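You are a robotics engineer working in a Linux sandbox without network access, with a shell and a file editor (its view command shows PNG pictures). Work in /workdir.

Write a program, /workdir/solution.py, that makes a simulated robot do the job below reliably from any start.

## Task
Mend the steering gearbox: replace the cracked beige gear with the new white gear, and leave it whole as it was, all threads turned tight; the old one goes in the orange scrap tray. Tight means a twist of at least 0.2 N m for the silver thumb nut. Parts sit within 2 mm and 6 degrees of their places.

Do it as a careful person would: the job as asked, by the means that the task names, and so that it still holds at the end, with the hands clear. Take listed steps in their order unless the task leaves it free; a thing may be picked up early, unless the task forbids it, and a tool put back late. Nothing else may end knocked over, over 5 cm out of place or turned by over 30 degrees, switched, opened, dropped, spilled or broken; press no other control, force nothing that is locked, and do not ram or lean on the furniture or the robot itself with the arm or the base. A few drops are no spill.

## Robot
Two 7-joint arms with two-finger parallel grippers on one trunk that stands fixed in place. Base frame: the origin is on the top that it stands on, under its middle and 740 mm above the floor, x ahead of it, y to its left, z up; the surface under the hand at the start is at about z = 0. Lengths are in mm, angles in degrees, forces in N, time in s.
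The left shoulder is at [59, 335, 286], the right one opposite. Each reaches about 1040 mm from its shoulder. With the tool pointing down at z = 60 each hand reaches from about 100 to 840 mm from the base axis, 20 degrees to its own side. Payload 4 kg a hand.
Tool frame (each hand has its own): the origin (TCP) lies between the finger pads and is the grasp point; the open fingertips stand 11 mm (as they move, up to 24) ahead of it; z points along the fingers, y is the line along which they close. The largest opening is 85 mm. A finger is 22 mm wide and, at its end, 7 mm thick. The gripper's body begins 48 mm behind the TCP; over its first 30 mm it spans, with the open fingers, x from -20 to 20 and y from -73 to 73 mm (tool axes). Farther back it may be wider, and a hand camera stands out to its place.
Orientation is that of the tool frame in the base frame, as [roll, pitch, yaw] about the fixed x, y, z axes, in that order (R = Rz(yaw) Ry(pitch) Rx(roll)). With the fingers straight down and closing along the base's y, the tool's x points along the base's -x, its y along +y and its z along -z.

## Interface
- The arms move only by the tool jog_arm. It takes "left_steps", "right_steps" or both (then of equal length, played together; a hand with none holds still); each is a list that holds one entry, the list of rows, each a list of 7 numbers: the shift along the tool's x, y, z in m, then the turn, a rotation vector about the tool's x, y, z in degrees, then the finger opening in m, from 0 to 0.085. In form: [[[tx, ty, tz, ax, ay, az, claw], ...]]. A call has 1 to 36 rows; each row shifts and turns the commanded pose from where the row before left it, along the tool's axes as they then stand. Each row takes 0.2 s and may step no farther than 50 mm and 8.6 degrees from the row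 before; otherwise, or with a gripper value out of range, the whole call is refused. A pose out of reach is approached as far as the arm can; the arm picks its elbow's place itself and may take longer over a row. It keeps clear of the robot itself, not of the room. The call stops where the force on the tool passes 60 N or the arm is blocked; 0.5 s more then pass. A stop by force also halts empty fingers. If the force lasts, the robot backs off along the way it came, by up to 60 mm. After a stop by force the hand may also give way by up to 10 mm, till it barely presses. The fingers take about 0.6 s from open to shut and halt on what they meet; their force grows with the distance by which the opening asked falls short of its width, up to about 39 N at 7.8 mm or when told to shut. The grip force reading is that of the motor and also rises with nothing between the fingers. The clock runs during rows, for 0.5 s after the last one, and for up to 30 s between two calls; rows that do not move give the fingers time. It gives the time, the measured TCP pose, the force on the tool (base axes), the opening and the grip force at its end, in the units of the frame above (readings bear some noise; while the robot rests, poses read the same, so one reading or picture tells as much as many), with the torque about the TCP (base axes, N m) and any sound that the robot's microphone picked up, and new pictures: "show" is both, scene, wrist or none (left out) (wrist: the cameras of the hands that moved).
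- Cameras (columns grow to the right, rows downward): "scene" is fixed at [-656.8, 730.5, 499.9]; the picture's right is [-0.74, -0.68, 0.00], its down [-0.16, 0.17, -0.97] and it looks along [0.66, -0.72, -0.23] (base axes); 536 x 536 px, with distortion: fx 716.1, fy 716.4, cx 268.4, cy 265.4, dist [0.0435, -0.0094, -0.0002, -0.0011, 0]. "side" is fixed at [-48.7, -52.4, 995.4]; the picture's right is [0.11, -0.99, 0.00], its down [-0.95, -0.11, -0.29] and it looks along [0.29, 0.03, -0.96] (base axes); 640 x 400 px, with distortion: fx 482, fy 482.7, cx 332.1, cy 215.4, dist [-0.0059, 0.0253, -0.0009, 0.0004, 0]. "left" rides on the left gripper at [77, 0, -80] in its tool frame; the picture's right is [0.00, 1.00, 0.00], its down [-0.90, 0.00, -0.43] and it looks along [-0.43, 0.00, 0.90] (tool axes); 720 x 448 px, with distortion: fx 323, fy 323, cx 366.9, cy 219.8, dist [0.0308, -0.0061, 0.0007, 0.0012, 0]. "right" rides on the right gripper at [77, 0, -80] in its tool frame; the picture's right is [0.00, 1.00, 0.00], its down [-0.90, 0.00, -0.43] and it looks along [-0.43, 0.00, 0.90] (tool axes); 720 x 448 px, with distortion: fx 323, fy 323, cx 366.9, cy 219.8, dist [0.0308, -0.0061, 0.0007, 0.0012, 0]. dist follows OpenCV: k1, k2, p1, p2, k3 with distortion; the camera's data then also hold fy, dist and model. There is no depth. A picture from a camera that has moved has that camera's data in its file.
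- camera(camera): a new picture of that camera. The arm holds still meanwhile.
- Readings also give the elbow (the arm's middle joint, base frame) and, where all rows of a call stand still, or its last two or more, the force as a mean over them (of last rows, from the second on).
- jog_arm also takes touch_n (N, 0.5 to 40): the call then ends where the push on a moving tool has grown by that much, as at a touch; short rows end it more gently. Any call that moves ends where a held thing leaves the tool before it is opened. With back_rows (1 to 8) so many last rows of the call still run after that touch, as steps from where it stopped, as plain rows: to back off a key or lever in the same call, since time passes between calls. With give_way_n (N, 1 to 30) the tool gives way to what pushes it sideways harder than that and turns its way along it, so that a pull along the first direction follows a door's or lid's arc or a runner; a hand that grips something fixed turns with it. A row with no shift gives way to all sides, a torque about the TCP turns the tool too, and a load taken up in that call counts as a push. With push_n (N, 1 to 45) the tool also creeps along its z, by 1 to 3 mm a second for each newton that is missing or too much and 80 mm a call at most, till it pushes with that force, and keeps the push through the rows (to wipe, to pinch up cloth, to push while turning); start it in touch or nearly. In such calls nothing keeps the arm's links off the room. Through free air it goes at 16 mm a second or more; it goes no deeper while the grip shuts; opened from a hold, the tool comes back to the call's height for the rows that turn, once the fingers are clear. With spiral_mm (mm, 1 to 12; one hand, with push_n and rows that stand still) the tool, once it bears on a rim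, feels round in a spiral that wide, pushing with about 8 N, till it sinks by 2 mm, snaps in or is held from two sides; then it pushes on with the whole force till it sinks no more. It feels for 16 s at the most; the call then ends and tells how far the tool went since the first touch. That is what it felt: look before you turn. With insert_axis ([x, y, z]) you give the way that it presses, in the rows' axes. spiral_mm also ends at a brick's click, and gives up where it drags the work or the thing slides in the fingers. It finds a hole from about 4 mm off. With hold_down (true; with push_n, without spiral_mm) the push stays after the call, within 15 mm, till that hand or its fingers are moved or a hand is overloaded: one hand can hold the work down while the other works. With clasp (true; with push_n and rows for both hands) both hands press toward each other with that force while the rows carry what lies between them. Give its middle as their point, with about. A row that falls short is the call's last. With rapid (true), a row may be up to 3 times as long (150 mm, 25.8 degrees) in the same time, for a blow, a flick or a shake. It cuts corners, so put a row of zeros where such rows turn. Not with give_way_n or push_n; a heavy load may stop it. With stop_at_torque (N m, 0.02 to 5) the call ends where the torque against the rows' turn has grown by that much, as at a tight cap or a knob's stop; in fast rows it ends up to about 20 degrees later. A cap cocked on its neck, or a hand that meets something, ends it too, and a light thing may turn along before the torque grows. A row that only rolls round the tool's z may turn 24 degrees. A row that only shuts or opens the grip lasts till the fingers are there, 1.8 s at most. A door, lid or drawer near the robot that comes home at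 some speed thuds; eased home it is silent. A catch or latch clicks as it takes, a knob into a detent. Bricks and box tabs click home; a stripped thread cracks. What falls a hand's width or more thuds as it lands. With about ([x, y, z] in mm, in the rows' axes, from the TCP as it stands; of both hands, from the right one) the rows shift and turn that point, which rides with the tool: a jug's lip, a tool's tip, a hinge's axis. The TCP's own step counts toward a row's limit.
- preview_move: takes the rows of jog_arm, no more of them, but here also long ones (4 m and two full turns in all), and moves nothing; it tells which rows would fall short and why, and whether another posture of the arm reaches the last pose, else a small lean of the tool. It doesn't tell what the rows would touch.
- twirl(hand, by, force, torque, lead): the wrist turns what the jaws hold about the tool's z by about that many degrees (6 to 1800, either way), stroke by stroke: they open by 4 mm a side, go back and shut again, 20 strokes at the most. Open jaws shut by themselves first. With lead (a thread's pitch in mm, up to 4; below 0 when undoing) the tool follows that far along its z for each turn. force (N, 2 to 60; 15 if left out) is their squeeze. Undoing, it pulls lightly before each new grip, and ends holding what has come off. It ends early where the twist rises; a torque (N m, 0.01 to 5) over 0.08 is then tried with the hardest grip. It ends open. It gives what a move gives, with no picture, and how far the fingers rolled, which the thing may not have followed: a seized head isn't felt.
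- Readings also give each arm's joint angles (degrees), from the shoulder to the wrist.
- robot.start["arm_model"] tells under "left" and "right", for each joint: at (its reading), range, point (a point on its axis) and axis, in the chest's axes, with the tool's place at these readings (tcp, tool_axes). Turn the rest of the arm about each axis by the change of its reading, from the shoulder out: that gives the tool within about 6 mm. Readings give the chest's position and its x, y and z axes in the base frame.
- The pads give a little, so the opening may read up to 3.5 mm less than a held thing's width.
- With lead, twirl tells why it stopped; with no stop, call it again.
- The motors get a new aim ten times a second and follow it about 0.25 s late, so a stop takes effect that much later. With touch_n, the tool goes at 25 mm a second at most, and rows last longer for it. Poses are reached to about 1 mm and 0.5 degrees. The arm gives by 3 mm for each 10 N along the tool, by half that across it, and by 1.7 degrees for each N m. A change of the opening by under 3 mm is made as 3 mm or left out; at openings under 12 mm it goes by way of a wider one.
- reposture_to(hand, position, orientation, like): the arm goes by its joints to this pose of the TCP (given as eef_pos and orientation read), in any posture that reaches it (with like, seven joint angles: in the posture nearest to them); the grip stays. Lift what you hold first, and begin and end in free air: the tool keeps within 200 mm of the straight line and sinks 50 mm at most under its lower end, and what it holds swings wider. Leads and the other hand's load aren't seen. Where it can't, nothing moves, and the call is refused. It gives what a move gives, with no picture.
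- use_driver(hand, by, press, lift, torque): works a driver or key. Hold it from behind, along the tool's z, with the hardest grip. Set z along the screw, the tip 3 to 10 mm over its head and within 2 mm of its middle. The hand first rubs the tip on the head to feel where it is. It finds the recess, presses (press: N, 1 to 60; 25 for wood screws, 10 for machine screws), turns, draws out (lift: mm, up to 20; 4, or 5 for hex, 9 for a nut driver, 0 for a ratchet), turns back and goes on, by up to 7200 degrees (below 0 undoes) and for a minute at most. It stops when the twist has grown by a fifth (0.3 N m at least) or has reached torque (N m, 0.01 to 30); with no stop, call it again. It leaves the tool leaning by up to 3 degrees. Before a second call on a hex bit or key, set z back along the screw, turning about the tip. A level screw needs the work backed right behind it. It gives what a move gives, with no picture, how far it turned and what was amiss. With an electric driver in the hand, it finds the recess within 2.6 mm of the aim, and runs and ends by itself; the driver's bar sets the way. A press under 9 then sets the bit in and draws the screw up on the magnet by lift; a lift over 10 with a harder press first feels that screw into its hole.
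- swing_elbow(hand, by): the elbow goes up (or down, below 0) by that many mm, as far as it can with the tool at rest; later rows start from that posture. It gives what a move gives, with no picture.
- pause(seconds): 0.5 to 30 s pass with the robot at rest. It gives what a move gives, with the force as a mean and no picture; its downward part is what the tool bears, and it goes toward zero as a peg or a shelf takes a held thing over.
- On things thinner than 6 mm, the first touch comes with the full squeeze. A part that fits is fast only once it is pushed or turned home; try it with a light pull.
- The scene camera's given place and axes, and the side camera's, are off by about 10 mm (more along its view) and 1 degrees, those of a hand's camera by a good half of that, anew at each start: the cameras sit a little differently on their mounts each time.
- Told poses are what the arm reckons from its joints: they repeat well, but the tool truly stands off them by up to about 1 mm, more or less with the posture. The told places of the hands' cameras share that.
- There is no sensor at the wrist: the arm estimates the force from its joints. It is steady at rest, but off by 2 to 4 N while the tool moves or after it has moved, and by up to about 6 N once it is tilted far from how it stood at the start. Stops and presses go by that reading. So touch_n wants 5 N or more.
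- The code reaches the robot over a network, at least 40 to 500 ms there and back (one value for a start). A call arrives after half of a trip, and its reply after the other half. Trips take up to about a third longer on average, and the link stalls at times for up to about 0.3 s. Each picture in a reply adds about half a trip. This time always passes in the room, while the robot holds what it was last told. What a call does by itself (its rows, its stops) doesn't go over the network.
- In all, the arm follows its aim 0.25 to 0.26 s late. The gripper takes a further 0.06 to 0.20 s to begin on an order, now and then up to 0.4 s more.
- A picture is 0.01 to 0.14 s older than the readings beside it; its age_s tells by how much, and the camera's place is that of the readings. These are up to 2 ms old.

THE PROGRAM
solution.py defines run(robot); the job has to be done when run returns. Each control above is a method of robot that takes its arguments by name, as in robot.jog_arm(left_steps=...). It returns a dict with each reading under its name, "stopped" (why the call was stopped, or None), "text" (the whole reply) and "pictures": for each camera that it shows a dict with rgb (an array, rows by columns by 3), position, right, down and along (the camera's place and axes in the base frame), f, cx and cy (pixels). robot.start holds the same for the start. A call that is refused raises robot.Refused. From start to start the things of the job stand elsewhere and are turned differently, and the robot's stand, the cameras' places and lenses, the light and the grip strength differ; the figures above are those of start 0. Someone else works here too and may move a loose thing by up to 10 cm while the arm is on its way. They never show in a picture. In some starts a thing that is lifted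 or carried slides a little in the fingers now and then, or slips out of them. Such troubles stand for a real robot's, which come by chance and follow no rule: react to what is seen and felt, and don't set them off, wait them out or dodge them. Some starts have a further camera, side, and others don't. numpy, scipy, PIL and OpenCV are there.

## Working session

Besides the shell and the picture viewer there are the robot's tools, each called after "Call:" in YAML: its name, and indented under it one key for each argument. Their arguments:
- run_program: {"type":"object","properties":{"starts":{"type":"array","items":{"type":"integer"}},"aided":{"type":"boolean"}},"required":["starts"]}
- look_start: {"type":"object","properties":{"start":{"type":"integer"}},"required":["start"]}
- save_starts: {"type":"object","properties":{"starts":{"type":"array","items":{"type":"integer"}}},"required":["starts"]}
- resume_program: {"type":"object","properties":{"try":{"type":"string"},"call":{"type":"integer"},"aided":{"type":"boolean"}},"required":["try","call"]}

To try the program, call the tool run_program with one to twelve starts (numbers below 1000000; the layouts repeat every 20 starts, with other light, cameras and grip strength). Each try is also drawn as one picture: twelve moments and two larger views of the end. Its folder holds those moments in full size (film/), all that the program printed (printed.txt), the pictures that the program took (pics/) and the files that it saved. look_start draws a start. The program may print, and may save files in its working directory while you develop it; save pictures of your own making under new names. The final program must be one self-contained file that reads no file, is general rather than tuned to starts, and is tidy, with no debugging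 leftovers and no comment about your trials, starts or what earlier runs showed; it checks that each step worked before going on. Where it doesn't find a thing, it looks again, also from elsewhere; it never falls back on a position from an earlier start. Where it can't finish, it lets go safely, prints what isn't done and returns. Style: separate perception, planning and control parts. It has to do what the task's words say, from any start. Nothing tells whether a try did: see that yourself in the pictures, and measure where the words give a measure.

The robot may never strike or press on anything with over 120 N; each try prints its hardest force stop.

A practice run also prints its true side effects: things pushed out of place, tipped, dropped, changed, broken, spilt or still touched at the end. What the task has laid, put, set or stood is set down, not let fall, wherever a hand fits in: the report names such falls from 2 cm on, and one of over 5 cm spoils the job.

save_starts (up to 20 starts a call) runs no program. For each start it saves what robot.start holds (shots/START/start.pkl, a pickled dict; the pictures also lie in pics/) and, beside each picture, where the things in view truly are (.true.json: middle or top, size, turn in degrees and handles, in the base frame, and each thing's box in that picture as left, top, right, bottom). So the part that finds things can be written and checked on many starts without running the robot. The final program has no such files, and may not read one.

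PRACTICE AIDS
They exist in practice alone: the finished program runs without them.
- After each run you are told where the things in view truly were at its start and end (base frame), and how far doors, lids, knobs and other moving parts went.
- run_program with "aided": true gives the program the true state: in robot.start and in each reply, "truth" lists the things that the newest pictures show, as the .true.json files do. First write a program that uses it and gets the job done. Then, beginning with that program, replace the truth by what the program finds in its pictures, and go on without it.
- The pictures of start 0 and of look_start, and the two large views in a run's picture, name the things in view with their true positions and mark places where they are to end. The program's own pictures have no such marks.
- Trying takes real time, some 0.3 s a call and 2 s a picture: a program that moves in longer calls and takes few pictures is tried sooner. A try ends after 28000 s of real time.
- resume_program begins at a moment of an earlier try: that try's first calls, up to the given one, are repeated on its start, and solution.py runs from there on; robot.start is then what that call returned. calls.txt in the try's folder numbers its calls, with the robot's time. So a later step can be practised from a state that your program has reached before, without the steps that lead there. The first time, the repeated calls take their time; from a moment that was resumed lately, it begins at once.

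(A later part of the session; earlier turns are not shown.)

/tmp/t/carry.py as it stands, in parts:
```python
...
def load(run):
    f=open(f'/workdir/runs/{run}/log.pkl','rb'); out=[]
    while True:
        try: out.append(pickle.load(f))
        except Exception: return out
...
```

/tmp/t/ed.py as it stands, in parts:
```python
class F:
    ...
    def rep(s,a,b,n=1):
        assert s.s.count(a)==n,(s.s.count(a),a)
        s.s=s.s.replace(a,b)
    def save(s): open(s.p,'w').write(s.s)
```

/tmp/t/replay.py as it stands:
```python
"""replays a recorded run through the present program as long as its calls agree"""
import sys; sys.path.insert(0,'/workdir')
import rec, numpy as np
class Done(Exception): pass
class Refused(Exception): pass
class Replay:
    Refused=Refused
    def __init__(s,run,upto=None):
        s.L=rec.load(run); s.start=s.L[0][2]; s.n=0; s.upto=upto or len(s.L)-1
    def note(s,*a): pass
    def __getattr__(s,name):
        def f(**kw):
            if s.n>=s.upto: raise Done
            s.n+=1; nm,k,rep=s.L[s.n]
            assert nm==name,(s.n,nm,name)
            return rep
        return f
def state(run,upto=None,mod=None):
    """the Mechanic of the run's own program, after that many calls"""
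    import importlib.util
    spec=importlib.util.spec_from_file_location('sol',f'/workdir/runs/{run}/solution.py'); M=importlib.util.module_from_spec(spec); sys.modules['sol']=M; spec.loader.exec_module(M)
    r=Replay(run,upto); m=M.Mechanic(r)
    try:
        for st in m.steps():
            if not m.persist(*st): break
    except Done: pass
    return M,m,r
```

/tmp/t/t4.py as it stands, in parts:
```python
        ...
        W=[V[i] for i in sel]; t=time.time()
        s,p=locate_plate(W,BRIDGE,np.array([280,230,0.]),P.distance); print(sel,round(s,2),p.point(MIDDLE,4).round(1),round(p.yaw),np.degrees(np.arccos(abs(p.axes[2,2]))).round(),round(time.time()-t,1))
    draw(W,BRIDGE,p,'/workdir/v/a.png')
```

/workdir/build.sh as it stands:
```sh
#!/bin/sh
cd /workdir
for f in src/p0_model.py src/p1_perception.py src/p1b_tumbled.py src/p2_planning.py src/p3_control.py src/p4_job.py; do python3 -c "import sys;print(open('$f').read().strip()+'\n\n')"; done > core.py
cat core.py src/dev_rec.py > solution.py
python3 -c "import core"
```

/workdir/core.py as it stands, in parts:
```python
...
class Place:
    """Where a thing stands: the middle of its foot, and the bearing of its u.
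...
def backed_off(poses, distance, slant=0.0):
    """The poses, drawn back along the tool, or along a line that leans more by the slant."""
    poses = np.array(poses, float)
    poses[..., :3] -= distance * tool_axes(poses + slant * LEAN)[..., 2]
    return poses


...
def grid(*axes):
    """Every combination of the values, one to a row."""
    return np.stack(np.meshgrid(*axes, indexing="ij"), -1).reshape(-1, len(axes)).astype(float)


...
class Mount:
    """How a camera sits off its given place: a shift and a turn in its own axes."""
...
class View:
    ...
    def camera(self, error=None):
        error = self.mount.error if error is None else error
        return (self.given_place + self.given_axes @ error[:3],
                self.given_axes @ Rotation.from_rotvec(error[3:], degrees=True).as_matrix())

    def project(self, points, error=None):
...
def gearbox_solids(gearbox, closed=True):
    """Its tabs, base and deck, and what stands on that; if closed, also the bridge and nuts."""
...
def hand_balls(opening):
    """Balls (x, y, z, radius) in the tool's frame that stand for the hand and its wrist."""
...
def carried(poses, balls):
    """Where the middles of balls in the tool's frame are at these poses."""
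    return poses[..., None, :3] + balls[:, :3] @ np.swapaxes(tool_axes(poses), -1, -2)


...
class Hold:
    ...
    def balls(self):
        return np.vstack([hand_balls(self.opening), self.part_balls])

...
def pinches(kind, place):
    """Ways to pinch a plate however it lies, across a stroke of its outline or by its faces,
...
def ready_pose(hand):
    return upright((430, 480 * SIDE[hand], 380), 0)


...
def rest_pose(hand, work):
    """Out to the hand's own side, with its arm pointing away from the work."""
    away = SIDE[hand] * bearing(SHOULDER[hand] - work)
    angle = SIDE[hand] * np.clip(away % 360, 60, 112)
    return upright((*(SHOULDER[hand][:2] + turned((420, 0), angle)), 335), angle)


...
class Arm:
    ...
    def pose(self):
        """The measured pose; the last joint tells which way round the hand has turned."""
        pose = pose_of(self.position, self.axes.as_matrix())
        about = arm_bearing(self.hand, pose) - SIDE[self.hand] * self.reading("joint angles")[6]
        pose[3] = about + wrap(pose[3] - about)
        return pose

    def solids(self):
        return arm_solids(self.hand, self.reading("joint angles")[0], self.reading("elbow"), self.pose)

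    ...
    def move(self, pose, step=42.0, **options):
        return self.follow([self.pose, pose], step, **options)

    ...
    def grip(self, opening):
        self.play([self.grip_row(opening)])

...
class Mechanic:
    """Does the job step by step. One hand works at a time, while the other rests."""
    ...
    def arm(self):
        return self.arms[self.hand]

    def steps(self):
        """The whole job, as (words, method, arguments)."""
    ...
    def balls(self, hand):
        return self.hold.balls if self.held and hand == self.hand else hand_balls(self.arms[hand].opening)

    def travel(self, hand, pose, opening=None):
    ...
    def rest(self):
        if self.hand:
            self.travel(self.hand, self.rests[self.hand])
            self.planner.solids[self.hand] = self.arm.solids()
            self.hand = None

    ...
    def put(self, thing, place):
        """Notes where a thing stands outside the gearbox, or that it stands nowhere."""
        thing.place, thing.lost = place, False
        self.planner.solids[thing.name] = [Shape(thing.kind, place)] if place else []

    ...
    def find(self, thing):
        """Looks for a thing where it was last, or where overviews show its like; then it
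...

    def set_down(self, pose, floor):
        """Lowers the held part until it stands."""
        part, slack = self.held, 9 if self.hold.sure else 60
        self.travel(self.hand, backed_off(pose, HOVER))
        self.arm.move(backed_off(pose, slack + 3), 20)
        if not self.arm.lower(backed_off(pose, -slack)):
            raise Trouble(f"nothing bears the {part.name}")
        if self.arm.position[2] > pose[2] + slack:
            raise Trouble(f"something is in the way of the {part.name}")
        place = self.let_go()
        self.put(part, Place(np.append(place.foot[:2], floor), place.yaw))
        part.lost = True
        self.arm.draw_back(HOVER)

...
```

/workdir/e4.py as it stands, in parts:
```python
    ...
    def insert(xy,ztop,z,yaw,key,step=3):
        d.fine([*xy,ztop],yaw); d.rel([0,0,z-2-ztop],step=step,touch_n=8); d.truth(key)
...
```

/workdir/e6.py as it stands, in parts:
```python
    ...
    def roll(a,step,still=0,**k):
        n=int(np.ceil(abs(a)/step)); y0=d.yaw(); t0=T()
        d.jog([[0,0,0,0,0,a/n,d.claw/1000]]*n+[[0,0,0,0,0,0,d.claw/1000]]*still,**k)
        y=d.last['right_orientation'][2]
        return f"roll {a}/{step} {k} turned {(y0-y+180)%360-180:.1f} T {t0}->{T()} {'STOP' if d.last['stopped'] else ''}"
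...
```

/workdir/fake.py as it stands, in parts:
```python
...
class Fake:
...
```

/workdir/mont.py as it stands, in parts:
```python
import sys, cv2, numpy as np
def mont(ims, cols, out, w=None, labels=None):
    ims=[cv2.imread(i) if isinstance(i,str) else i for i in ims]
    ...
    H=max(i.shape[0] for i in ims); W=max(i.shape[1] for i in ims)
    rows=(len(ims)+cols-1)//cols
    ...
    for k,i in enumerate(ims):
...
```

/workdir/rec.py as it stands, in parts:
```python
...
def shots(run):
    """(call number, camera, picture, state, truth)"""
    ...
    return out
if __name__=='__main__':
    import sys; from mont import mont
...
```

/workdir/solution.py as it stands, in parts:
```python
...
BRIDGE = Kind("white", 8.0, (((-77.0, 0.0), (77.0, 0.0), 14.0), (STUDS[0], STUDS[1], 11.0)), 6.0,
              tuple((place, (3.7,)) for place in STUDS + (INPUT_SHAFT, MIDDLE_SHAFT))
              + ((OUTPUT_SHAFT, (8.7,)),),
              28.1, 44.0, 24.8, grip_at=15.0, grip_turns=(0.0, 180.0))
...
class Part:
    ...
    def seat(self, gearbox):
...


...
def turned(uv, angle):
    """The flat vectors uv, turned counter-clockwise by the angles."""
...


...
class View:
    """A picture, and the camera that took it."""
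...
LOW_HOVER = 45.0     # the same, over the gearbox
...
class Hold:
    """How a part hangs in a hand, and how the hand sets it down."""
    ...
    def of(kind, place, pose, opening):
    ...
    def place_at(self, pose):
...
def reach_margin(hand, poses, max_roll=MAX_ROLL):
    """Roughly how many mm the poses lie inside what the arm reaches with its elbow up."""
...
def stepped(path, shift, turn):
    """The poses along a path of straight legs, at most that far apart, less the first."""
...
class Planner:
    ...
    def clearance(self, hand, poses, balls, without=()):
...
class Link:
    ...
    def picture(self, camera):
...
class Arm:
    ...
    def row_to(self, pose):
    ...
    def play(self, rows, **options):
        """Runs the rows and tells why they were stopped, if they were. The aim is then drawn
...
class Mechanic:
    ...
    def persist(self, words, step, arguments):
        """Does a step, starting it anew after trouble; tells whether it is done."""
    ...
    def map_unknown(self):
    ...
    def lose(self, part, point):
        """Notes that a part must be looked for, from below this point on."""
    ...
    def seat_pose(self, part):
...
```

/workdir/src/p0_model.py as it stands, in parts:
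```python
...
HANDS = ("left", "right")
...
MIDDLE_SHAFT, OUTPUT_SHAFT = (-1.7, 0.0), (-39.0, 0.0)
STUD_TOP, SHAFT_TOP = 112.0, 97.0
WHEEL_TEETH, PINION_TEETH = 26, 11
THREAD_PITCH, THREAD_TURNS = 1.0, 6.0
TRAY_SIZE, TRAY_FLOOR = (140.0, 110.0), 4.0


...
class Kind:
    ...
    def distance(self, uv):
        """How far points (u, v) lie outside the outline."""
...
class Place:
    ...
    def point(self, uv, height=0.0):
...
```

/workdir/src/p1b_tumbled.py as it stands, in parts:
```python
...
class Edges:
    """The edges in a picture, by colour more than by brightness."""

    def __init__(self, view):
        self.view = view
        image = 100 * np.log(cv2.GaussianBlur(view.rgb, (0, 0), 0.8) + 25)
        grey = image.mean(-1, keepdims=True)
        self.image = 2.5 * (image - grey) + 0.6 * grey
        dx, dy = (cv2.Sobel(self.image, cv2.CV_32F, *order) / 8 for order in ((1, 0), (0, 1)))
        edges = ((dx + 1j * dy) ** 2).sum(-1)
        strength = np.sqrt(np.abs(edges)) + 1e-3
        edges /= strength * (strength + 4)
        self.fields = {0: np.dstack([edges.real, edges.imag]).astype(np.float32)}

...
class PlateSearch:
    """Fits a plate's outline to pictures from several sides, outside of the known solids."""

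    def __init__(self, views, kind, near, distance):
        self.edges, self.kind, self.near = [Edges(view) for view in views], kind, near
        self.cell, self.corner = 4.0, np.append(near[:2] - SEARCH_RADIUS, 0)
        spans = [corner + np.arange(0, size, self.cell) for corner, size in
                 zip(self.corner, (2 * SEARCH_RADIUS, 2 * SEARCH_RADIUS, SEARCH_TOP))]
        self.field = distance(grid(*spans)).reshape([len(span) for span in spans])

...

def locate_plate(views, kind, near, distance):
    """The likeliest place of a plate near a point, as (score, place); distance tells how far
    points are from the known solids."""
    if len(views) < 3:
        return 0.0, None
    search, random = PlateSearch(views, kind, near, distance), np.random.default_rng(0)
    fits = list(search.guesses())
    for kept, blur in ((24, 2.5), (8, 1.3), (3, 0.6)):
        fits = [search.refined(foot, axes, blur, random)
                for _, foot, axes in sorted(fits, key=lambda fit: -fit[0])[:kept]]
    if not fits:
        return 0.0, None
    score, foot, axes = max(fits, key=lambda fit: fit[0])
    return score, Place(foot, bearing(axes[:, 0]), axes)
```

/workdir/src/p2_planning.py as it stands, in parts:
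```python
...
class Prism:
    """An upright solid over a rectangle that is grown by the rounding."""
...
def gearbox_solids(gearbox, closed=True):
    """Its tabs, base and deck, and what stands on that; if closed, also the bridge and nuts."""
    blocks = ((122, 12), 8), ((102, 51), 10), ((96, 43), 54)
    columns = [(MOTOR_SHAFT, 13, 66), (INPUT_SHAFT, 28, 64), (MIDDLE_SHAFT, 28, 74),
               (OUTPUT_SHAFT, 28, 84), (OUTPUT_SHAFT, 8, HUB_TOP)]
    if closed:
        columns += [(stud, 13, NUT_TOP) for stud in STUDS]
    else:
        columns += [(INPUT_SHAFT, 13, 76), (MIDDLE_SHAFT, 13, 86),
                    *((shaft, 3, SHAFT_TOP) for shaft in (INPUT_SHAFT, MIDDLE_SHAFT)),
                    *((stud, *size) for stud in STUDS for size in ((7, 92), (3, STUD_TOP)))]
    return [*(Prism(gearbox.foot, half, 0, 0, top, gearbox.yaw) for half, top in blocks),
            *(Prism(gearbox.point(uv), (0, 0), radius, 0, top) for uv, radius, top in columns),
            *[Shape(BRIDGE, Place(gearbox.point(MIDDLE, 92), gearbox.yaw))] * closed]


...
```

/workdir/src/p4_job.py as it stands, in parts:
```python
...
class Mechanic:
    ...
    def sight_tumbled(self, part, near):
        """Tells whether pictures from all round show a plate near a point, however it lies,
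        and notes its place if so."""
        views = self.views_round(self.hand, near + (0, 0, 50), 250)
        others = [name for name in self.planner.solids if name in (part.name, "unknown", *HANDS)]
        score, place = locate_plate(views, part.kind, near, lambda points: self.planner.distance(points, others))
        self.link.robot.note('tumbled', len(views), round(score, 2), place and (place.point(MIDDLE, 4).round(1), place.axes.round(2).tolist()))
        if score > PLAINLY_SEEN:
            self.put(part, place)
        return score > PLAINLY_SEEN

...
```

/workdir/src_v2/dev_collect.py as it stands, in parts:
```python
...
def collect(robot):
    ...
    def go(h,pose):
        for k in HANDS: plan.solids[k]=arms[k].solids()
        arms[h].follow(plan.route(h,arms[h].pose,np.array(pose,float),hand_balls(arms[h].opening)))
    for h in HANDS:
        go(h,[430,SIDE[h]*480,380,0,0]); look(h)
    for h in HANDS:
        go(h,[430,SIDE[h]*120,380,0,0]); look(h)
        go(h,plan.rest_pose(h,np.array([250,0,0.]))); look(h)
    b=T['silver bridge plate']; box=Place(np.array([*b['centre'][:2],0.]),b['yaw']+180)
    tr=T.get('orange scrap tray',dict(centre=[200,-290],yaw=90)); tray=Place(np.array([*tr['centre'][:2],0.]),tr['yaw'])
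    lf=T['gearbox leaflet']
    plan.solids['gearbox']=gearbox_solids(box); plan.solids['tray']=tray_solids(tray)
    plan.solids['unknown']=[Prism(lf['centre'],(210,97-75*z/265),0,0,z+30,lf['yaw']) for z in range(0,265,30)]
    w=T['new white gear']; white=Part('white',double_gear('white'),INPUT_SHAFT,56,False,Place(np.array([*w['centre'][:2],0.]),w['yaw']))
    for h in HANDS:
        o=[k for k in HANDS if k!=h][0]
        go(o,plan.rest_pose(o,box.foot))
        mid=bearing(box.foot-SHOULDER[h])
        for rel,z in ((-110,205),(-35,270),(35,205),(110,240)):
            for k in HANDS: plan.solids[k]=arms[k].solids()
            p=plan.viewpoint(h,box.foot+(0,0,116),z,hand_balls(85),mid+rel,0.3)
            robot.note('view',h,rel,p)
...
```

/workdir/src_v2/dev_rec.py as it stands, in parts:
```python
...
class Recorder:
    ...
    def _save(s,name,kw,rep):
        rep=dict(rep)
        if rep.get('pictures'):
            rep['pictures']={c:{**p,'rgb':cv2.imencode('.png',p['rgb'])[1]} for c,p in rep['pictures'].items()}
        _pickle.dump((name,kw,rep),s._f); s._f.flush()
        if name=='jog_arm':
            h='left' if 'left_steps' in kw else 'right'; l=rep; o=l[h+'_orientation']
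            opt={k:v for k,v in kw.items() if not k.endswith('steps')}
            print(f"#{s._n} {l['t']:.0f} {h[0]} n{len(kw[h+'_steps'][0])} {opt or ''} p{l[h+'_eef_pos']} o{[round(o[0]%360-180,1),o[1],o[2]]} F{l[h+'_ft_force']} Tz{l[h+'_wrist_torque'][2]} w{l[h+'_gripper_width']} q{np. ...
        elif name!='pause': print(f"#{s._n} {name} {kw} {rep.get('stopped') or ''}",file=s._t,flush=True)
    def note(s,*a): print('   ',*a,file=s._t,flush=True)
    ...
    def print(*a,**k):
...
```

View /workdir/v/a.png

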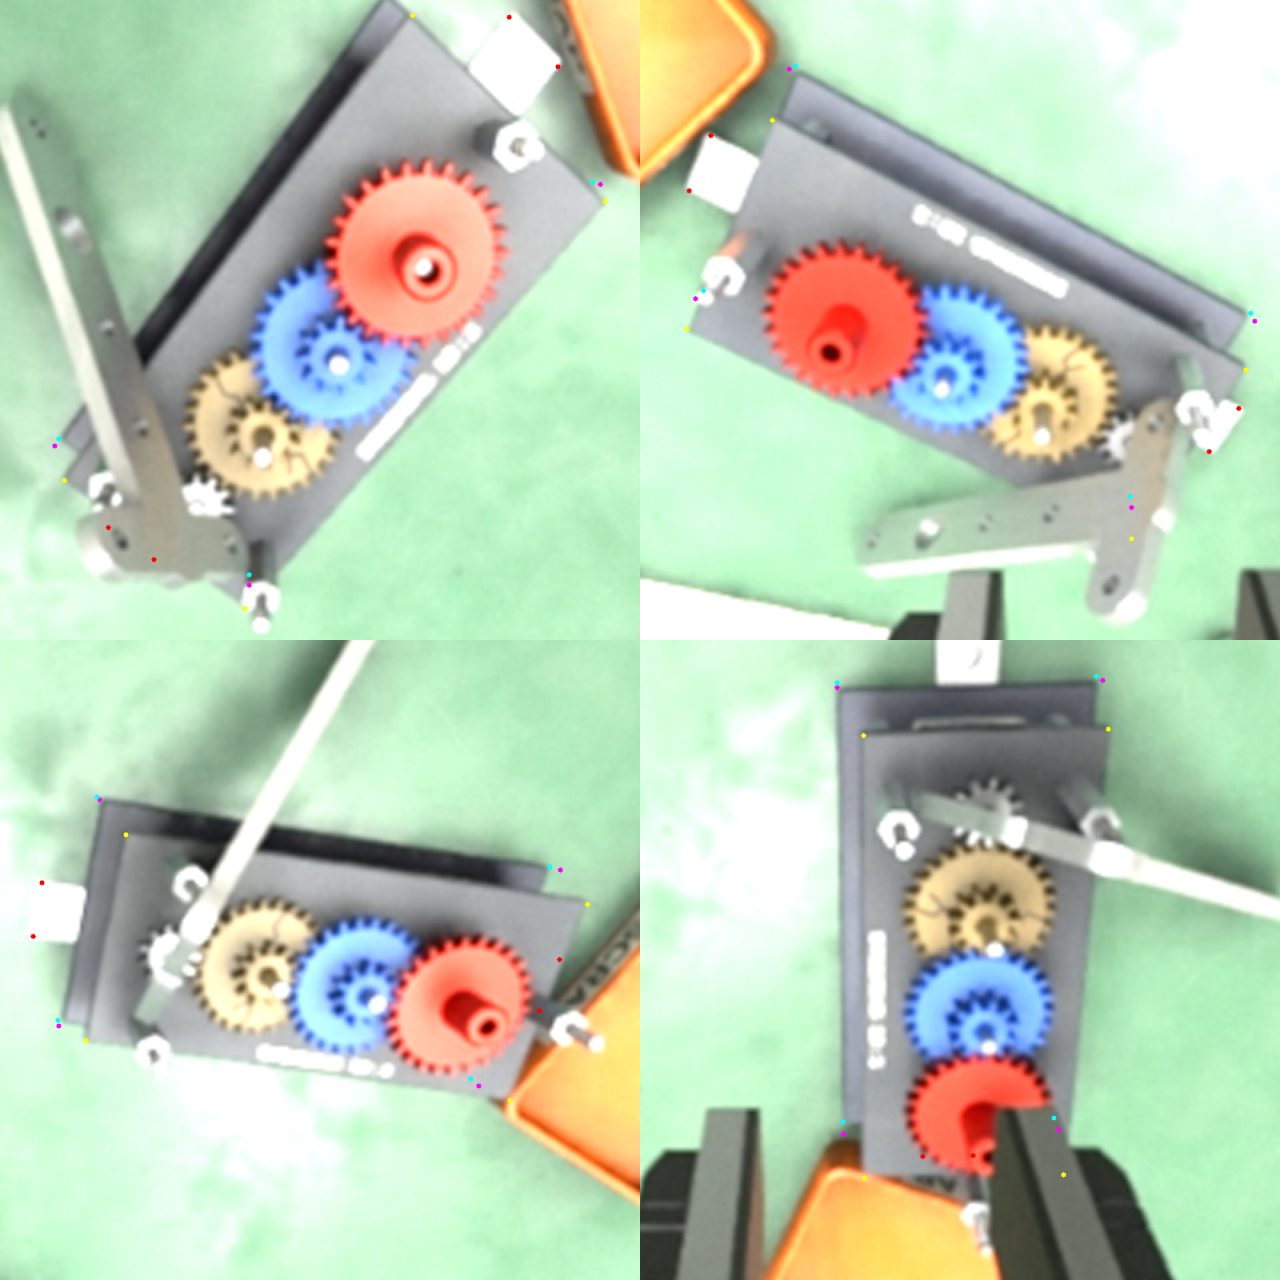

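```bash
cd /tmp/t && python3 - <<'EOF'
from ed import F
f=F('p0_model.py')
f.rep('''STUD_TOP, SHAFT_TOP = 112.0, 97.0
''','''STUD_TOP, SHAFT_TOP = 112.0, 97.0
# The gearbox's tabs, base and deck lie round one middle; each is (half size, bottom, top).
FRAME_MIDDLE = (5.0, 0.0)
FRAME = (((120, 12), 0, 6), ((100, 50), 0, 6), ((94, 42), 50, 54))
''')
f.save()
f=F('p2_planning.py')
f.rep('''    blocks = ((122, 12), 8), ((102, 51), 10), ((96, 43), 54)
''','')
f.rep("Prism(gearbox.foot, half, 0, 0, top, gearbox.yaw) for half, top in blocks","Prism(gearbox.point(FRAME_MIDDLE), half, 1, 0, top, gearbox.yaw) for half, _, top in FRAME")
f.save()
f=F('p1b_tumbled.py')
f.rep('''    """The edges in a picture, by colour more than by brightness."""

    def __init__(self, view):''','''    """The edges in a picture, by colour more than by brightness, less those of the
    gearbox's base and deck."""

    def __init__(self, view, gearbox):''')
f.rep('''        edges /= strength * (strength + 4)
''','''        self.known = np.zeros(edges.shape, np.uint8)
        for half, *heights in FRAME[1:]:
            for height in heights:
                corners = np.array([gearbox.point(FRAME_MIDDLE + np.multiply(half, signs), height)
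                                    for signs in ((1, 1), (1, -1), (-1, -1), (-1, 1))])
                sides = view.project(np.linspace(corners, np.roll(corners, 1, 0), 8, axis=1))
                cv2.polylines(self.known, list(np.rint(sides).astype(np.int32)), False, 1, 3)
        edges *= (1 - self.known) / (strength * (strength + 4))
''')
f.rep('''    def __init__(self, views, kind, near, distance):
        self.edges, self.kind, self.near = [Edges(view) for view in views], kind, near''','''    def __init__(self, views, kind, near, gearbox, distance):
        self.edges, self.kind, self.near = [Edges(view, gearbox) for view in views], kind, near''')
f.rep("def locate_plate(views, kind, near, distance):","def locate_plate(views, kind, near, gearbox, distance):")
f.rep("PlateSearch(views, kind, near, distance)","PlateSearch(views, kind, near, gearbox, distance)")
f.s=f.s.replace("self.known","known")
f.save()
f=F('p4_job.py')
f.rep('''        score, place = locate_plate(views, part.kind, near, lambda points: self.planner.distance(points, others))''','''        score, place = locate_plate(views, part.kind, near, self.gearbox[self.hand],
                                    lambda points: self.planner.distance(points, others))''')
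f.rep('''others = [name for name in self.planner.solids if name in (part.name, "unknown", *HANDS)]''','''others = (part.name, "tray", "unknown", *HANDS)''')
f.save()
EOF
sed -i 's/np.array(\[280,230,0.\]),P.distance/np.array([280,230,0.]),Place(foot,yaw),P.distance/' t4.py; /workdir/build.sh; python3 t4.py
```

```text
[0, 1, 2] 0.45 [257.6  61.4  97.4] -162 77.0 3.7
[0, 1, 2, 3, 4, 5] 0.46 [362.1 231.9  58.4] 152 75.0 5.2
[3, 4, 5] 0.46 [362.  231.9  59.4] 152 75.0 3.8
[1, 3, 5, 7] 0.43 [362.4 231.8  58.5] 152 75.0 4.1
[0, 2, 3, 4, 5] 0.44 [361.8 231.8  58.9] 152 75.0 4.7
```

```bash
cd /tmp/t && cat > plan.py <<'EOF'
"""whole job on true layouts, with perception and touch stubbed"""
import sys,time,traceback; sys.path.insert(0,'/workdir')
from core import *
import core
from fake import Fake
def dry(n,move=None):
    f=Fake(n); T={t['name']:t for t in f.truth}; f.note=lambda *a:None
    m=Mechanic(f); P=m.planner; out=[]
    b=T['silver bridge plate']; box=Place(np.array([*b['centre'][:2],0.]),90); m.gearbox={h:box for h in HANDS}
    tr=T.get('orange scrap tray',dict(centre=[box.foot[0],box.foot[1]-275],yaw=90)); m.put(m.tray,Place(np.array([*tr['centre'][:2],0.]),tr['yaw']))
    lf=T['gearbox leaflet']; P.solids['gearbox']=gearbox_solids(box)
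    P.solids['unknown']=[Prism(lf['centre'],(225,115-75*z/265),0,0,z+30,lf['yaw']) for z in range(0,265,30)]+[Prism((-250,0),(140,900),0,0,280),Prism((800,0),(220,900),0,0,280),Prism((0,900),(900,230),0,0,280),Prism((0,-900),(900,230),0,0,280)]
    w=T['new white gear']; m.put(m.new,Place(np.array([*w['centre'][:2],0.]),w['yaw']))
    m.rests={h:rest_pose(h,box.foot) for h in HANDS}
    for h in HANDS:
        a=m.arms[h]; a.move(ready_pose(h)); P.solids[h]=a.solids()
        def lower(pose,force=7,a=a):
            sd=sys._getframe(1).f_code.co_name=='set_down'
            a.move(backed_off(pose,9) if sd else pose); return sd
        a.lower=lower; a.withstands=lambda t:True; a.reposture=lambda p,a=a:(out.append('REPOST'),a.move(p))
    for h in HANDS: m.travel(h,m.rests[h])
    m.rest()
    m.look=lambda:True; m.close_on=lambda *a:m.arm.grip(0); m.slide_in_grip=lambda:0; m.map_unknown=lambda:None
    def sight(v,t,near): 
        if v: t.lost=False
        return bool(v)
    m.sight=sight
    def cs(p): p.seated=True
    m.confirm_seated=cs; m.is_scrapped=lambda:m.find(m.old); m.thread_holds=lambda:m.bridge.seated and m.new.seated
    sd,lf_=m.set_down,m.lift
    def set_down(p,fl): out.append(f'>{p[:2].round().astype(int).tolist()}'.replace(' ','')+(f'L{p[4]:.0f}' if abs(p[4])>1 else '')); sd(p,fl)
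    def lift(part,pl,g): out.append(f'{part.name[:3]}:{g.hand[0]}'+(f'(l{g.pose[4]:.0f}s{g.slant:.0f})' if g.pose[4] or g.slant else '')); lf_(part,pl,g)
    m.set_down,m.lift=set_down,lift
    try:
        for words,step,args in list(m.steps())[2:]: step(*args)
    except Trouble as e: out.append('FAIL '+words+': '+str(e))
    except Exception: out.append(traceback.format_exc())
    return ' '.join(out)+f" t={f.s['t']:.0f}"
def one(n):
    t=time.time(); return f'{n} {dry(n)} {time.time()-t:.0f}s'
if __name__=='__main__':
    from multiprocessing import Pool
    for r in Pool(4).imap(one,map(int,sys.argv[1:])): print(r,flush=True)
EOF
nproc; python3 -m pyflakes /workdir/core.py; OMP_NUM_THREADS=1 python3 plan.py 0 1 2 3 8 9 11 13
```

```text
2
0 nut:r >[140,180] nut:r >[300,240] nut:r >[220,180] bri:r >[394,-444] red:r >[340,-520] blu:r >[260,320] cra:r >[221,-260]L-14 new:r blu:r red:r bri:r nut:r nut:r nut:r t=788 76s
1 new:r(l-11s0) >[181,-99]L-11 nut:l >[360,480] nut:l >[420,520] nut:l >[260,-160] bri:l >[307,552] red:l >[180,-200] blu:l >[300,-240] cra:l >[300,10] new:l blu:l red:l bri:l nut:l nut:l nut:l t=817 53s
2 nut:l >[400,380] nut:l >[380,460] nut:l >[180,-100] bri:l >[327,532] red:l >[260,-160] blu:l >[460,440] cra:l >[287,7] new:r(l0s-15) blu:l red:l bri:l nut:l nut:l nut:l t=809 40s
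3 nut:r >[260,300] nut:r >[440,-240] nut:r >[400,-300] bri:r >[435,-380] red:r >[260,-20] blu:r >[380,-460] cra:r >[151,-136]L-7 new:r blu:r red:r bri:r nut:r nut:r nut:r t=910 32s
8 nut:r >[240,300] nut:r >[400,-300] nut:r >[420,-380] bri:r >[393,-468] red:r >[280,-40] blu:r >[260,200] cra:r >[151,-136]L-7 new:r blu:r red:r bri:r nut:r nut:r nut:r t=906 27s
9 new:l(l17s0) >[319,-158]L17 nut:l >[380,420] nut:l >[440,460] nut:l >[140,-180] bri:l >[327,492] red:l >[320,-280] blu:l >[280,560] cra:l >[200,-290] new:l blu:l red:l bri:l nut:l nut:l nut:l t=842 104s
11 new:r(l32s0) >[216,274]L32 nut:r >[180,220] nut:r >[440,-240] nut:r >[400,-320] bri:r >[394,-424] red:r >[340,-500] blu:r >[240,180] cra:r >[138,-129]L-7 new:r blu:r red:r bri:r nut:r nut:r nut:r t=802 35s
13 nut:r >[280,240] nut:r >[260,300] nut:r >[440,-240] bri:r >[415,-340] red:r >[380,-420] blu:r >[280,160] cra:r >[151,-136]L-7 new:r blu:r red:r bri:r nut:r nut:r nut:r t=895 51s
python3.13: No module named pyflakes
```

```bash
cd /tmp/t && cat > dump.py <<'EOF'
from replay import *
import pickle
run,call=sys.argv[1],int(sys.argv[2])
M,m,r=state(run,call)
pl=lambda p:p and (p.foot,p.yaw)
d=dict(mounts={h:(c.mount.error,c.offsets) for h,c in m.cameras.items()},gearbox={h:pl(p) for h,p in m.gearbox.items()},
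  views=[(v.picture,[h for h,c in m.cameras.items() if c.mount is v.mount][0],v.given_place) for v in m.overviews],
  things={t.name:(pl(t.place),t.seated,t.hand,t.rise) for t in m.things},hand=m.hand)
pickle.dump(d,open('/workdir/state.pkl','wb')); print(d['things'],d['hand'],d['gearbox'])
EOF
python3 dump.py 010_start4 235
cat > /workdir/src/dev_drop.py <<'EOF'


# ---- development only: drops the bridge on purpose, to practise the recovery ----
import os as _os
DROPS=5
def drop_cycle(self, n, rng):
    b=self.bridge; note=self.link.robot.note
    def drop():
        pose=self.seat_pose(b); pose=backed_off(pose,LOW_HOVER+rng.choice([0,0,15]))
        self.travel(self.hand,pose)
        for _ in range(100):
            way=rng.uniform(0,360); d=rng.uniform(5,120); turn=rng.uniform(-.5,.5)*d
            step=np.array([*turned((1,0),way),0,turn/d,0,0]); path=np.array([pose+step*s for s in (d/2,d,d+40)])
            if reach_margin(self.hand,path).min()>0 and self.planner.clearance(self.hand,path,self.hold.balls).min()>12: break
        a=self.arm; rows=[a.row_to(p) for p in stepped([pose,path[1]],25,7.5)]; a.opening=40; rows+=[a.row_to(p) for p in stepped(path[1:],25,7.5)]
        self.held=None; self.lose(b,self.hold.place_at(path[2]).foot)
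        note('DROP',n,round(way),round(d),round(turn)); a.play(rows)
    drop()
def _steps(self,old=Mechanic.steps):
    rng=np.random.default_rng(int(abs(np.sum(self.link.robot.start['left_eef_pos']))*10+SEED))
    for st in old(self):
        yield st
        if st[0]=='take off the bridge':
            for n in range(DROPS):
                yield f'drop {n}',lambda n=n:self.bridge.lost or drop_cycle(self,n,rng),()
                yield f'recover {n}',self.remove,(self.bridge,)
SEED=0
Mechanic.steps=_steps
_st=Mechanic.sight_tumbled
def _sight_tumbled(self,part,near):
    vr=self.views_round; got=[]
    self.views_round=lambda *a:got.extend(vr(*a)) or got
    try: r=_st(self,part,near)
    finally: del self.views_round
    tr=[t for t in self.link.robot._truth if 'bridge' in t['name']]
    self.link.robot.note('truth',[(t['centre'],t['yaw'],t['tilt']) for t in tr])
    _pickle.dump(dict(views=[(dict(v.picture,rgb=cv2.imencode('.png',v.picture['rgb'])[1]),v.mount.error,v.given_place) for v in got],near=near,gearbox=(self.gearbox[self.hand].foot,self.gearbox[self.hand].yaw),
        truth=self.link.robot._truth,others=[(t.name,t.place.foot,t.place.yaw) for t in self.things if t.place and t is not part]),open(f'case{self.link.robot._n}.pkl','wb'))
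    return r
Mechanic.sight_tumbled=_sight_tumbled
EOF
cat > /workdir/src/dev_resume.py <<'EOF'


def _run(robot):
    d=_pickle.load(open('/workdir/state.pkl','rb')); m=Mechanic(robot)
    for h,(e,o) in d['mounts'].items(): m.cameras[h].mount.error=e; m.cameras[h].offsets=o
    m.gearbox={h:Place(*p) for h,p in d['gearbox'].items()}; m.hand=d['hand']; box=m.gearbox[m.hand]
    m.overviews=[View(p,m.cameras[h].mount,p['position']-g) for p,h,g in d['views']]
    for t in m.things:
        p,t.seated,t.hand,t.rise=d['things'][t.name]; m.put(t,p and Place(*p))
    m.planner.solids['gearbox']=gearbox_solids(box,False); m.map_unknown(); m.rests={h:rest_pose(h,box.foot) for h in HANDS}
    for h in HANDS: m.planner.solids[h]=m.arms[h].solids()
    m.arm.opening=0; pose=m.arm.pose; pose[4:]=0; seat=m.bridge.seat(box); seat.foot[2]=pose[2]-24.8
    m.held,m.hold=m.bridge,Hold.of(BRIDGE,seat,pose,44)
    for st in m.steps():
        if st[0].split()[0] in('drop','recover'):
            if not m.persist(*st): print('FAILED',st[0]); break
EOF
cd /workdir && python3 - <<'EOF'
s=open('src/dev_rec.py').read()
s=s.replace("s._n=0;","s._n=0; s._truth=[];").replace("        rep=dict(rep)\n","        rep=dict(rep)\n        if rep.get('truth'): s._truth=list({t['name']:t for t in s._truth+rep['truth']}.values())\n")
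open('src/dev_rec.py','w').write(s)
EOF
./build.sh && cat src/dev_drop.py src/dev_resume.py | sed 's/^DROPS=5/DROPS=4/' >> solution.py && python3 -c "import solution"
```

```text
{'nut 1': ((array([ 439.30680122, -539.0586557 ,    0.        ]), np.float64(0.0)), False, 'right', 6.0), 'nut 2': ((array([160.29986331, -99.92907637,   0.        ]), np.float64(0.0)), False, 'left', 6.0), 'nut 3': ((array([ 439.15272693, -619.45387235,    0.        ]), np.float64(0.0)), False, 'right', 6.0), 'bridge': (None, False, None, 0.0), 'red gear': (None, True, None, 0.0), 'blue gear': (None, True, None, 0.0), 'cracked gear': (None, True, None, 0.0), 'new gear': ((array([ 184.80196983, -171.89510509,    0.        ]), np.float64(-177.97658865935375)), False, None, 0.0), 'tray': ((array([ 300.0747533 , -593.30541149,    0.        ]), np.float64(88.0)), False, None, 0.0)} right {'left': (array([ 300.03812686, -315.03651934,    0.        ]), np.float64(90.06067661829417)), 'right': (array([ 299.81247508, -314.75476976,    0.        ]), np.float64(89.9399295667781))}
```

Call:
resume_program:
  try: "010_start4"
  call: 235
  aided: true

```text
start 4: the program ran to its end; ended at 583 s after 10 calls; force stops 0; side effects: none; picture: runs/012_start4/film.png
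truly, at the start (base frame, mm): new white gear middle [185.0, -172.0, 10.0], turned -178.0 degrees; blue middle gear middle [300.0, -317.0, 76.0], turned -90.0 degrees; red output gear middle [300.0, -354.0, 93.0], turned -90.0 degrees; silver bridge plate middle [300.0, -315.0, 96.0], turned -90.0 degrees; silver thumb nut middle [268.0, -238.0, 108.0], turned -90.0 degrees; silver thumb nut middle [332.0, -238.0, 108.0], turned -90.0 degrees; silver thumb nut middle [300.0, -394.0, 108.0], turned -90.0 degrees; cracked beige gear middle [300.0, -279.0, 66.0], turned -90.0 degrees; scrap top [300.0, -590.0, 4.0], turned -90.0 degrees; gearbox leaflet middle [516.0, -208.0, 133.0], turned -84.0 degrees; orange scrap tray middle [300.0, -590.0, 15.0], turned -90.0 degrees; motor pinion middle [300.0, -242.0, 61.0], turned to 0.0 degrees (shut 0.0, open 360.0)
truly, at the end (base frame, mm): new white gear middle [185.0, -172.0, 10.0], turned -178.0 degrees; blue middle gear middle [300.0, -317.0, 76.0], turned -90.0 degrees; red output gear middle [300.0, -354.0, 93.0], turned -90.0 degrees; silver bridge plate middle [394.0, -299.0, 13.0], turned -89.0 degrees; silver thumb nut middle [439.0, -539.0, 8.0], turned -23.0 degrees; silver thumb nut middle [161.0, -100.0, 8.0], turned -17.0 degrees; silver thumb nut middle [439.0, -620.0, 8.0], turned -14.0 degrees; cracked beige gear middle [300.0, -279.0, 66.0], turned -90.0 degrees; scrap top [300.0, -590.0, 4.0], turned -90.0 degrees; motor pinion middle [300.0, -242.0, 61.0], turned to 0.0 degrees (shut 0.0, open 360.0); gearbox leaflet middle [516.0, -208.0, 133.0], turned -84.0 degrees; orange scrap tray middle [300.0, -590.0, 15.0], turned -90.0 degrees
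truly, parts that move: motor pinion turns from 0 (shut) to 360 (open) degrees: 0 at the start, 0 to 0 on the way, 0 at the end
Trying to drop 1: no hand can get at the bridge
Trying to drop 2: no hand can get at the bridge
Trying to drop 3: no hand can get at the bridge
```

```bash
cd /workdir/runs/012_start4; cut -c1-220 trace.txt; ls
```

```text
#0 start {} 
#1 572 r n1  p[299.4,-300.2,176.8] o[0.3,-0.3,-90.1] F[0.4,0.1,0.8] Tz0.0 w27.9 q[-12,3,-20,132,2,45,-99]  
    DROP 0 350 36 4
#2 573 r n4  p[374.8,-313.7,176.8] o[-0.4,0.0,-80.8] F[0.6,-0.4,1.6] Tz-0.21 w40.0 q[-13,13,-18,120,5,48,-90]  
#3 575 r n6  p[376.6,-368.7,323.2] o[0.1,-0.1,-80.9] F[-0.4,0.8,0.3] Tz-0.17 w40.0 q[-20,2,-13,101,1,76,-74]  
#4 camera {'camera': 'right'} 
!!! Trying to drop 1: no hand can get at the bridge
#5 578 r n1  p[392.9,-335.4,322.7] o[0.1,-0.2,-80.9] F[0.8,0.9,1.1] Tz-0.11 w40.0 q[-16,4,-16,99,1,76,-81]  
#6 camera {'camera': 'right'} 
!!! Trying to drop 2: no hand can get at the bridge
#7 580 r n1  p[393.5,-337.0,322.5] o[0.2,-0.1,-80.9] F[1.4,0.9,1.3] Tz-0.02 w40.0 q[-16,4,-16,99,1,76,-81]  
#8 camera {'camera': 'right'} 
!!! Trying to drop 3: no hand can get at the bridge
#9 582 r n1  p[393.4,-336.9,322.5] o[0.2,-0.1,-80.9] F[1.4,0.9,1.3] Tz-0.02 w40.0 q[-16,4,-16,100,1,76,-81]  
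#10 camera {'camera': 'right'} 
calls.txt
film
film.png
log.pkl
pics
printed.txt
solution.py
trace.txt
```

```bash
cd /workdir && python3 rec.py 012_start4 2 720 4 10 && python3 -c "
import rec
for s in rec.shots('012_start4')[-1:]: print([t for t in s[4] if 'bridge' in t['name'] or 'leaf' in t['name']])"
```

```text
[{'name': 'silver bridge plate', 'centre': [394.0, -299.0, 13.0], 'size': [182.0, 86.0, 8.0], 'yaw': -89.0, 'tilt': 161, 'foot_top_z': [-10.0, 36.0]}, {'name': 'gearbox leaflet', 'centre': [516.0, -208.0, 133.0], 'size': [420.0, 193.0, 265.0], 'yaw': -84.0, 'tilt': 0, 'foot_top_z': [0.0, 265.0]}]
```

View /workdir/v/a.png

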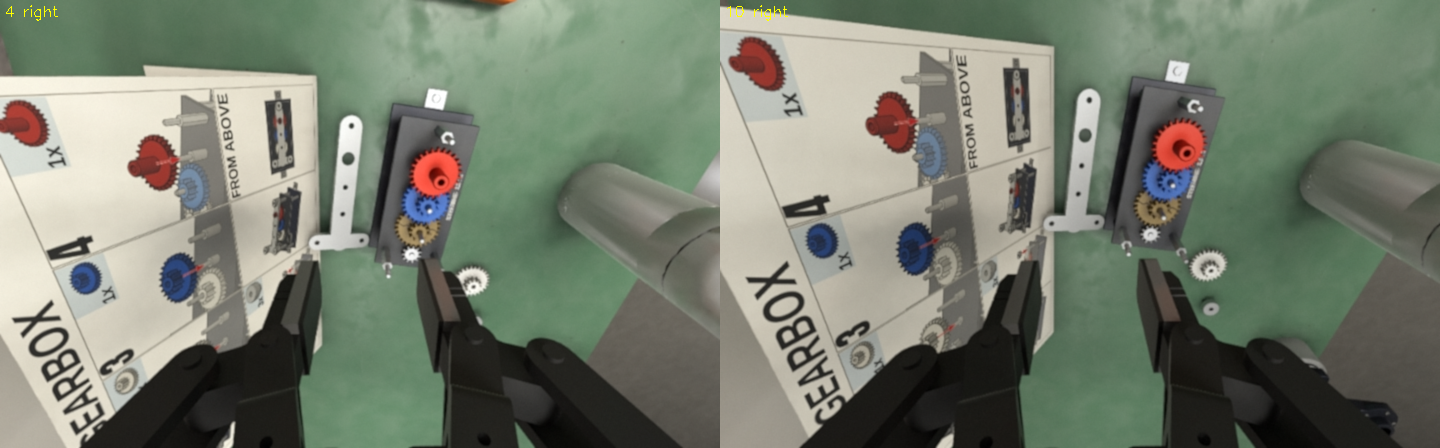

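View /workdir/runs/012_start4/film.png

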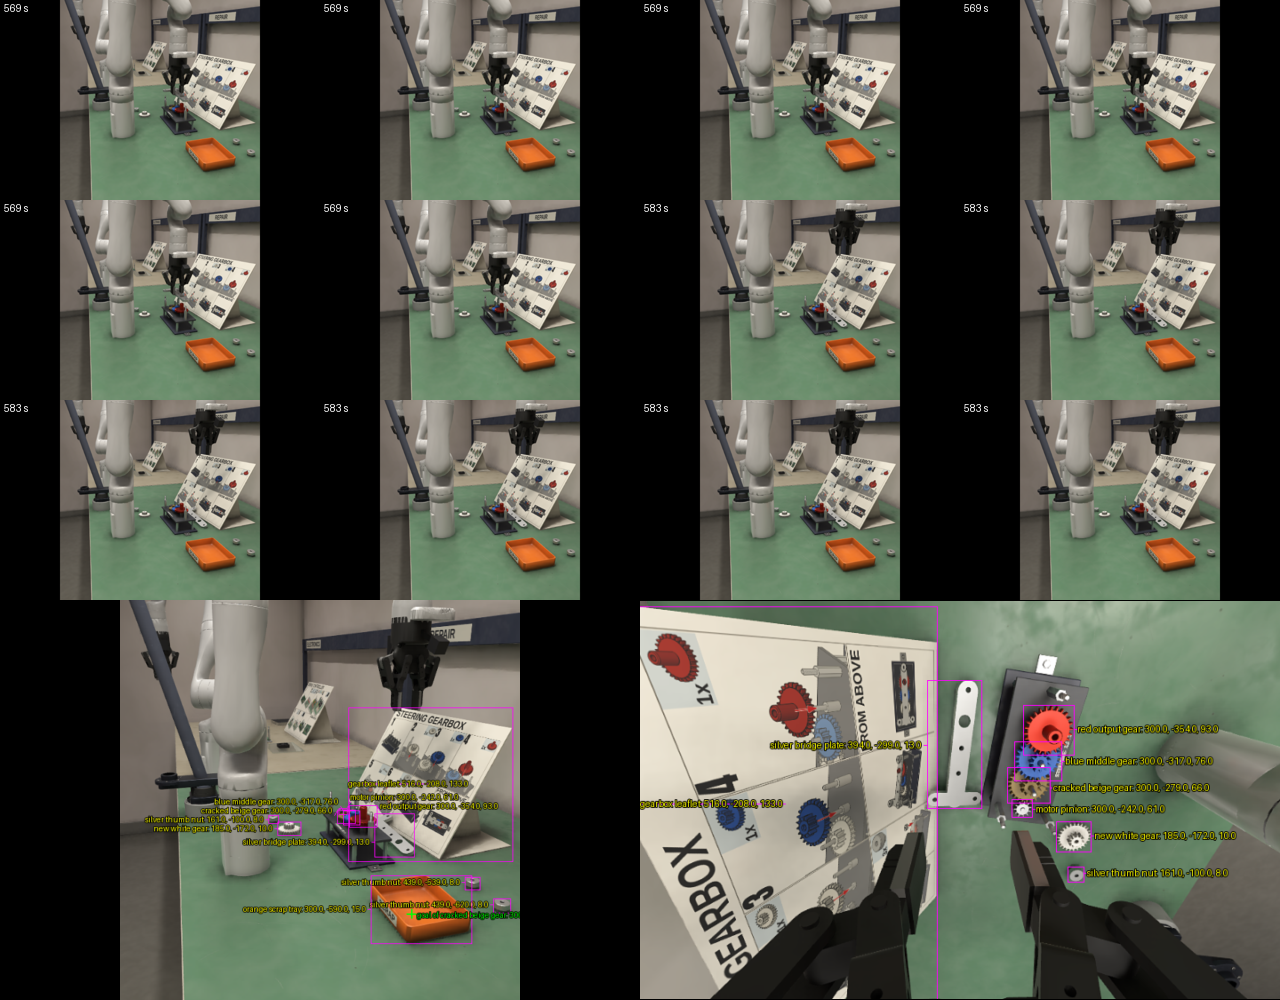

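```bash
cd /tmp/t && python3 - <<'EOF'
s=open('replay.py').read()
s=s[:s.index("    r=Replay(run,upto)")]+'''    r=Replay(run,upto); got=[]; init=M.Mechanic.__init__
    def cap(self,rb): got.append(self); init(self,rb)
    M.Mechanic.__init__=cap; r._truth=[]; r._n=0
    import os; os.makedirs('/tmp/t/junk',exist_ok=True); cwd=os.getcwd(); os.chdir('/tmp/t/junk')
    try: M._run(r)
    except Done: pass
    finally: os.chdir(cwd)
    return M,got[0],r
'''
open('replay.py','w').write(s)
EOF
cat > t7.py <<'EOF'
from replay import *
M,m,r=state('012_start4',4); P=m.planner; b=m.bridge; print(b.place)
rel=P.solids['unknown'][0]
for y in (-300,-220):
  for z in (5,30,60,90,120,160,200,250):
    xs=np.arange(340,600,2.); d=rel.distance(M.grid(xs,[y],[z])); print(y,z,xs[np.argmax(d<0)],end=' | ')
  print()
for hand in M.HANDS:
  for w,poses,costs in M.pinches(b.kind,b.place):
    if not len(poses): continue
    ways=np.stack([M.backed_off(poses,d) for d in np.linspace(0,75,6)]); balls=M.hand_balls(w+16); pts=M.carried(ways,balls)
    mg=M.reach_margin(hand,ways).min(0)
    cl={n:np.min([(s.distance(pts)-balls[:,3]).min(-1).min(0) for s in S],0) for n,S in P.solids.items() if S and n!=hand}
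    tot=np.min(list(cl.values()),0); tot[mg<0]=-99
    for i in np.argsort(-tot)[:3]: print(hand,w,len(poses),poses[i].round(),round(mg[i]),{n:round(float(c[i]),1) for n,c in cl.items() if c[i]<15})
EOF
python3 t7.py
```

```text
Trying to drop 1: no hand can get at the bridge
Place(foot=array([ 393.13367831, -296.01928913,    0.        ]), yaw=np.float64(91.4), tumbled=None)
-300 5 416.0 | -300 30 426.0 | -300 60 426.0 | -300 90 436.0 | -300 120 446.0 | -300 160 456.0 | -300 200 466.0 | -300 250 496.0 | 
-220 5 426.0 | -220 30 426.0 | -220 60 426.0 | -220 90 426.0 | -220 120 436.0 | -220 160 436.0 | -220 200 436.0 | -220 250 476.0 | 
left 28.0 26 [ 393. -270.   25.  -89.   -0.   -0.] 18 {'unknown': -17.0, 'bridge': 8.0, 'gearbox': 0.5, 'right': -54.0}
left 28.0 26 [ 393. -283.   25.  -89.   -0.   -0.] 6 {'unknown': -17.0, 'bridge': 8.0, 'gearbox': 0.8, 'right': -55.9}
left 28.0 26 [ 392. -258.   25.  -89.   -0.   -0.] 29 {'unknown': -17.0, 'bridge': 8.0, 'gearbox': -7.7, 'right': -57.2}
left 22.0 12 [ 410. -219.   25.    1.    0.    0.] 52 {'unknown': -21.4, 'bridge': -6.5, 'right': -14.2}
left 22.0 12 [ 398. -219.   25.    1.    0.    0.] 59 {'unknown': -20.0, 'bridge': -6.5, 'gearbox': 5.2, 'right': -23.5}
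left 22.0 12 [ 385. -219.   25.    1.    0.    0.] 65 {'unknown': -20.0, 'bridge': -6.5, 'gearbox': -3.7, 'right': -33.3}
right 28.0 26 [ 395. -373.   25.  -89.   -0.   -0.] 86 {'unknown': -17.0, 'bridge': 8.0, 'gearbox': -2.1}
right 28.0 26 [ 395. -373.   25.   91.    0.    0.] 73 {'unknown': -17.0, 'bridge': 8.0, 'gearbox': -2.1}
right 28.0 26 [ 395. -360.   25.  -89.   -0.   -0.] 85 {'unknown': -17.0, 'bridge': 8.0, 'gearbox': -3.9}
right 22.0 12 [ 359. -220.   25.    1.    0.    0.] 68 {'unknown': -15.0, 'bridge': 6.0, 'gearbox': -5.3}
right 22.0 12 [ 372. -220.   25.    1.    0.    0.] 80 {'unknown': -20.0, 'bridge': -6.5, 'gearbox': -3.2}
right 22.0 12 [ 398. -219.   25.    1.    0.    0.] 104 {'unknown': -20.0, 'bridge': -6.5, 'gearbox': 5.2}
```

```bash
cd /tmp/t && cat > t8.py <<'EOF'
import sys; sys.path.insert(0,'/workdir')
from core import *
from fake import Fake
from mont import mont
ims=[]
for n in (3,0,4,1,11,18,2,12):
    f=Fake(n); T={t['name']:t for t in f.truth}; g=np.array(T['silver bridge plate']['centre']); v=View(f.start['pictures']['scene'],Mount())
    im=v.rgb[...,::-1].astype(np.uint8).copy()
    for z,c in ((430,(0,0,255)),(0,(255,0,255))):
        for p in v.project(grid([g[0]+470],g[1]+np.arange(-700,701,25),[z])): cv2.circle(im,tuple(p.astype(int)),2,c,-1)
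    ims.append(im); print(n,(v.camera()[0]-g).round())
mont(ims,4,'/workdir/v/a.png',400)
EOF
python3 t8.py
```

```text
3 [ 284. -785.  433.]
0 [-857.  746.  404.]
4 [-338. -843.  311.]
1 [-558. -727.  235.]
11 [-635. -608.  350.]
18 [-518. -669.  340.]
2 [ -29. -824.  383.]
12 [-909. -713.  498.]
```

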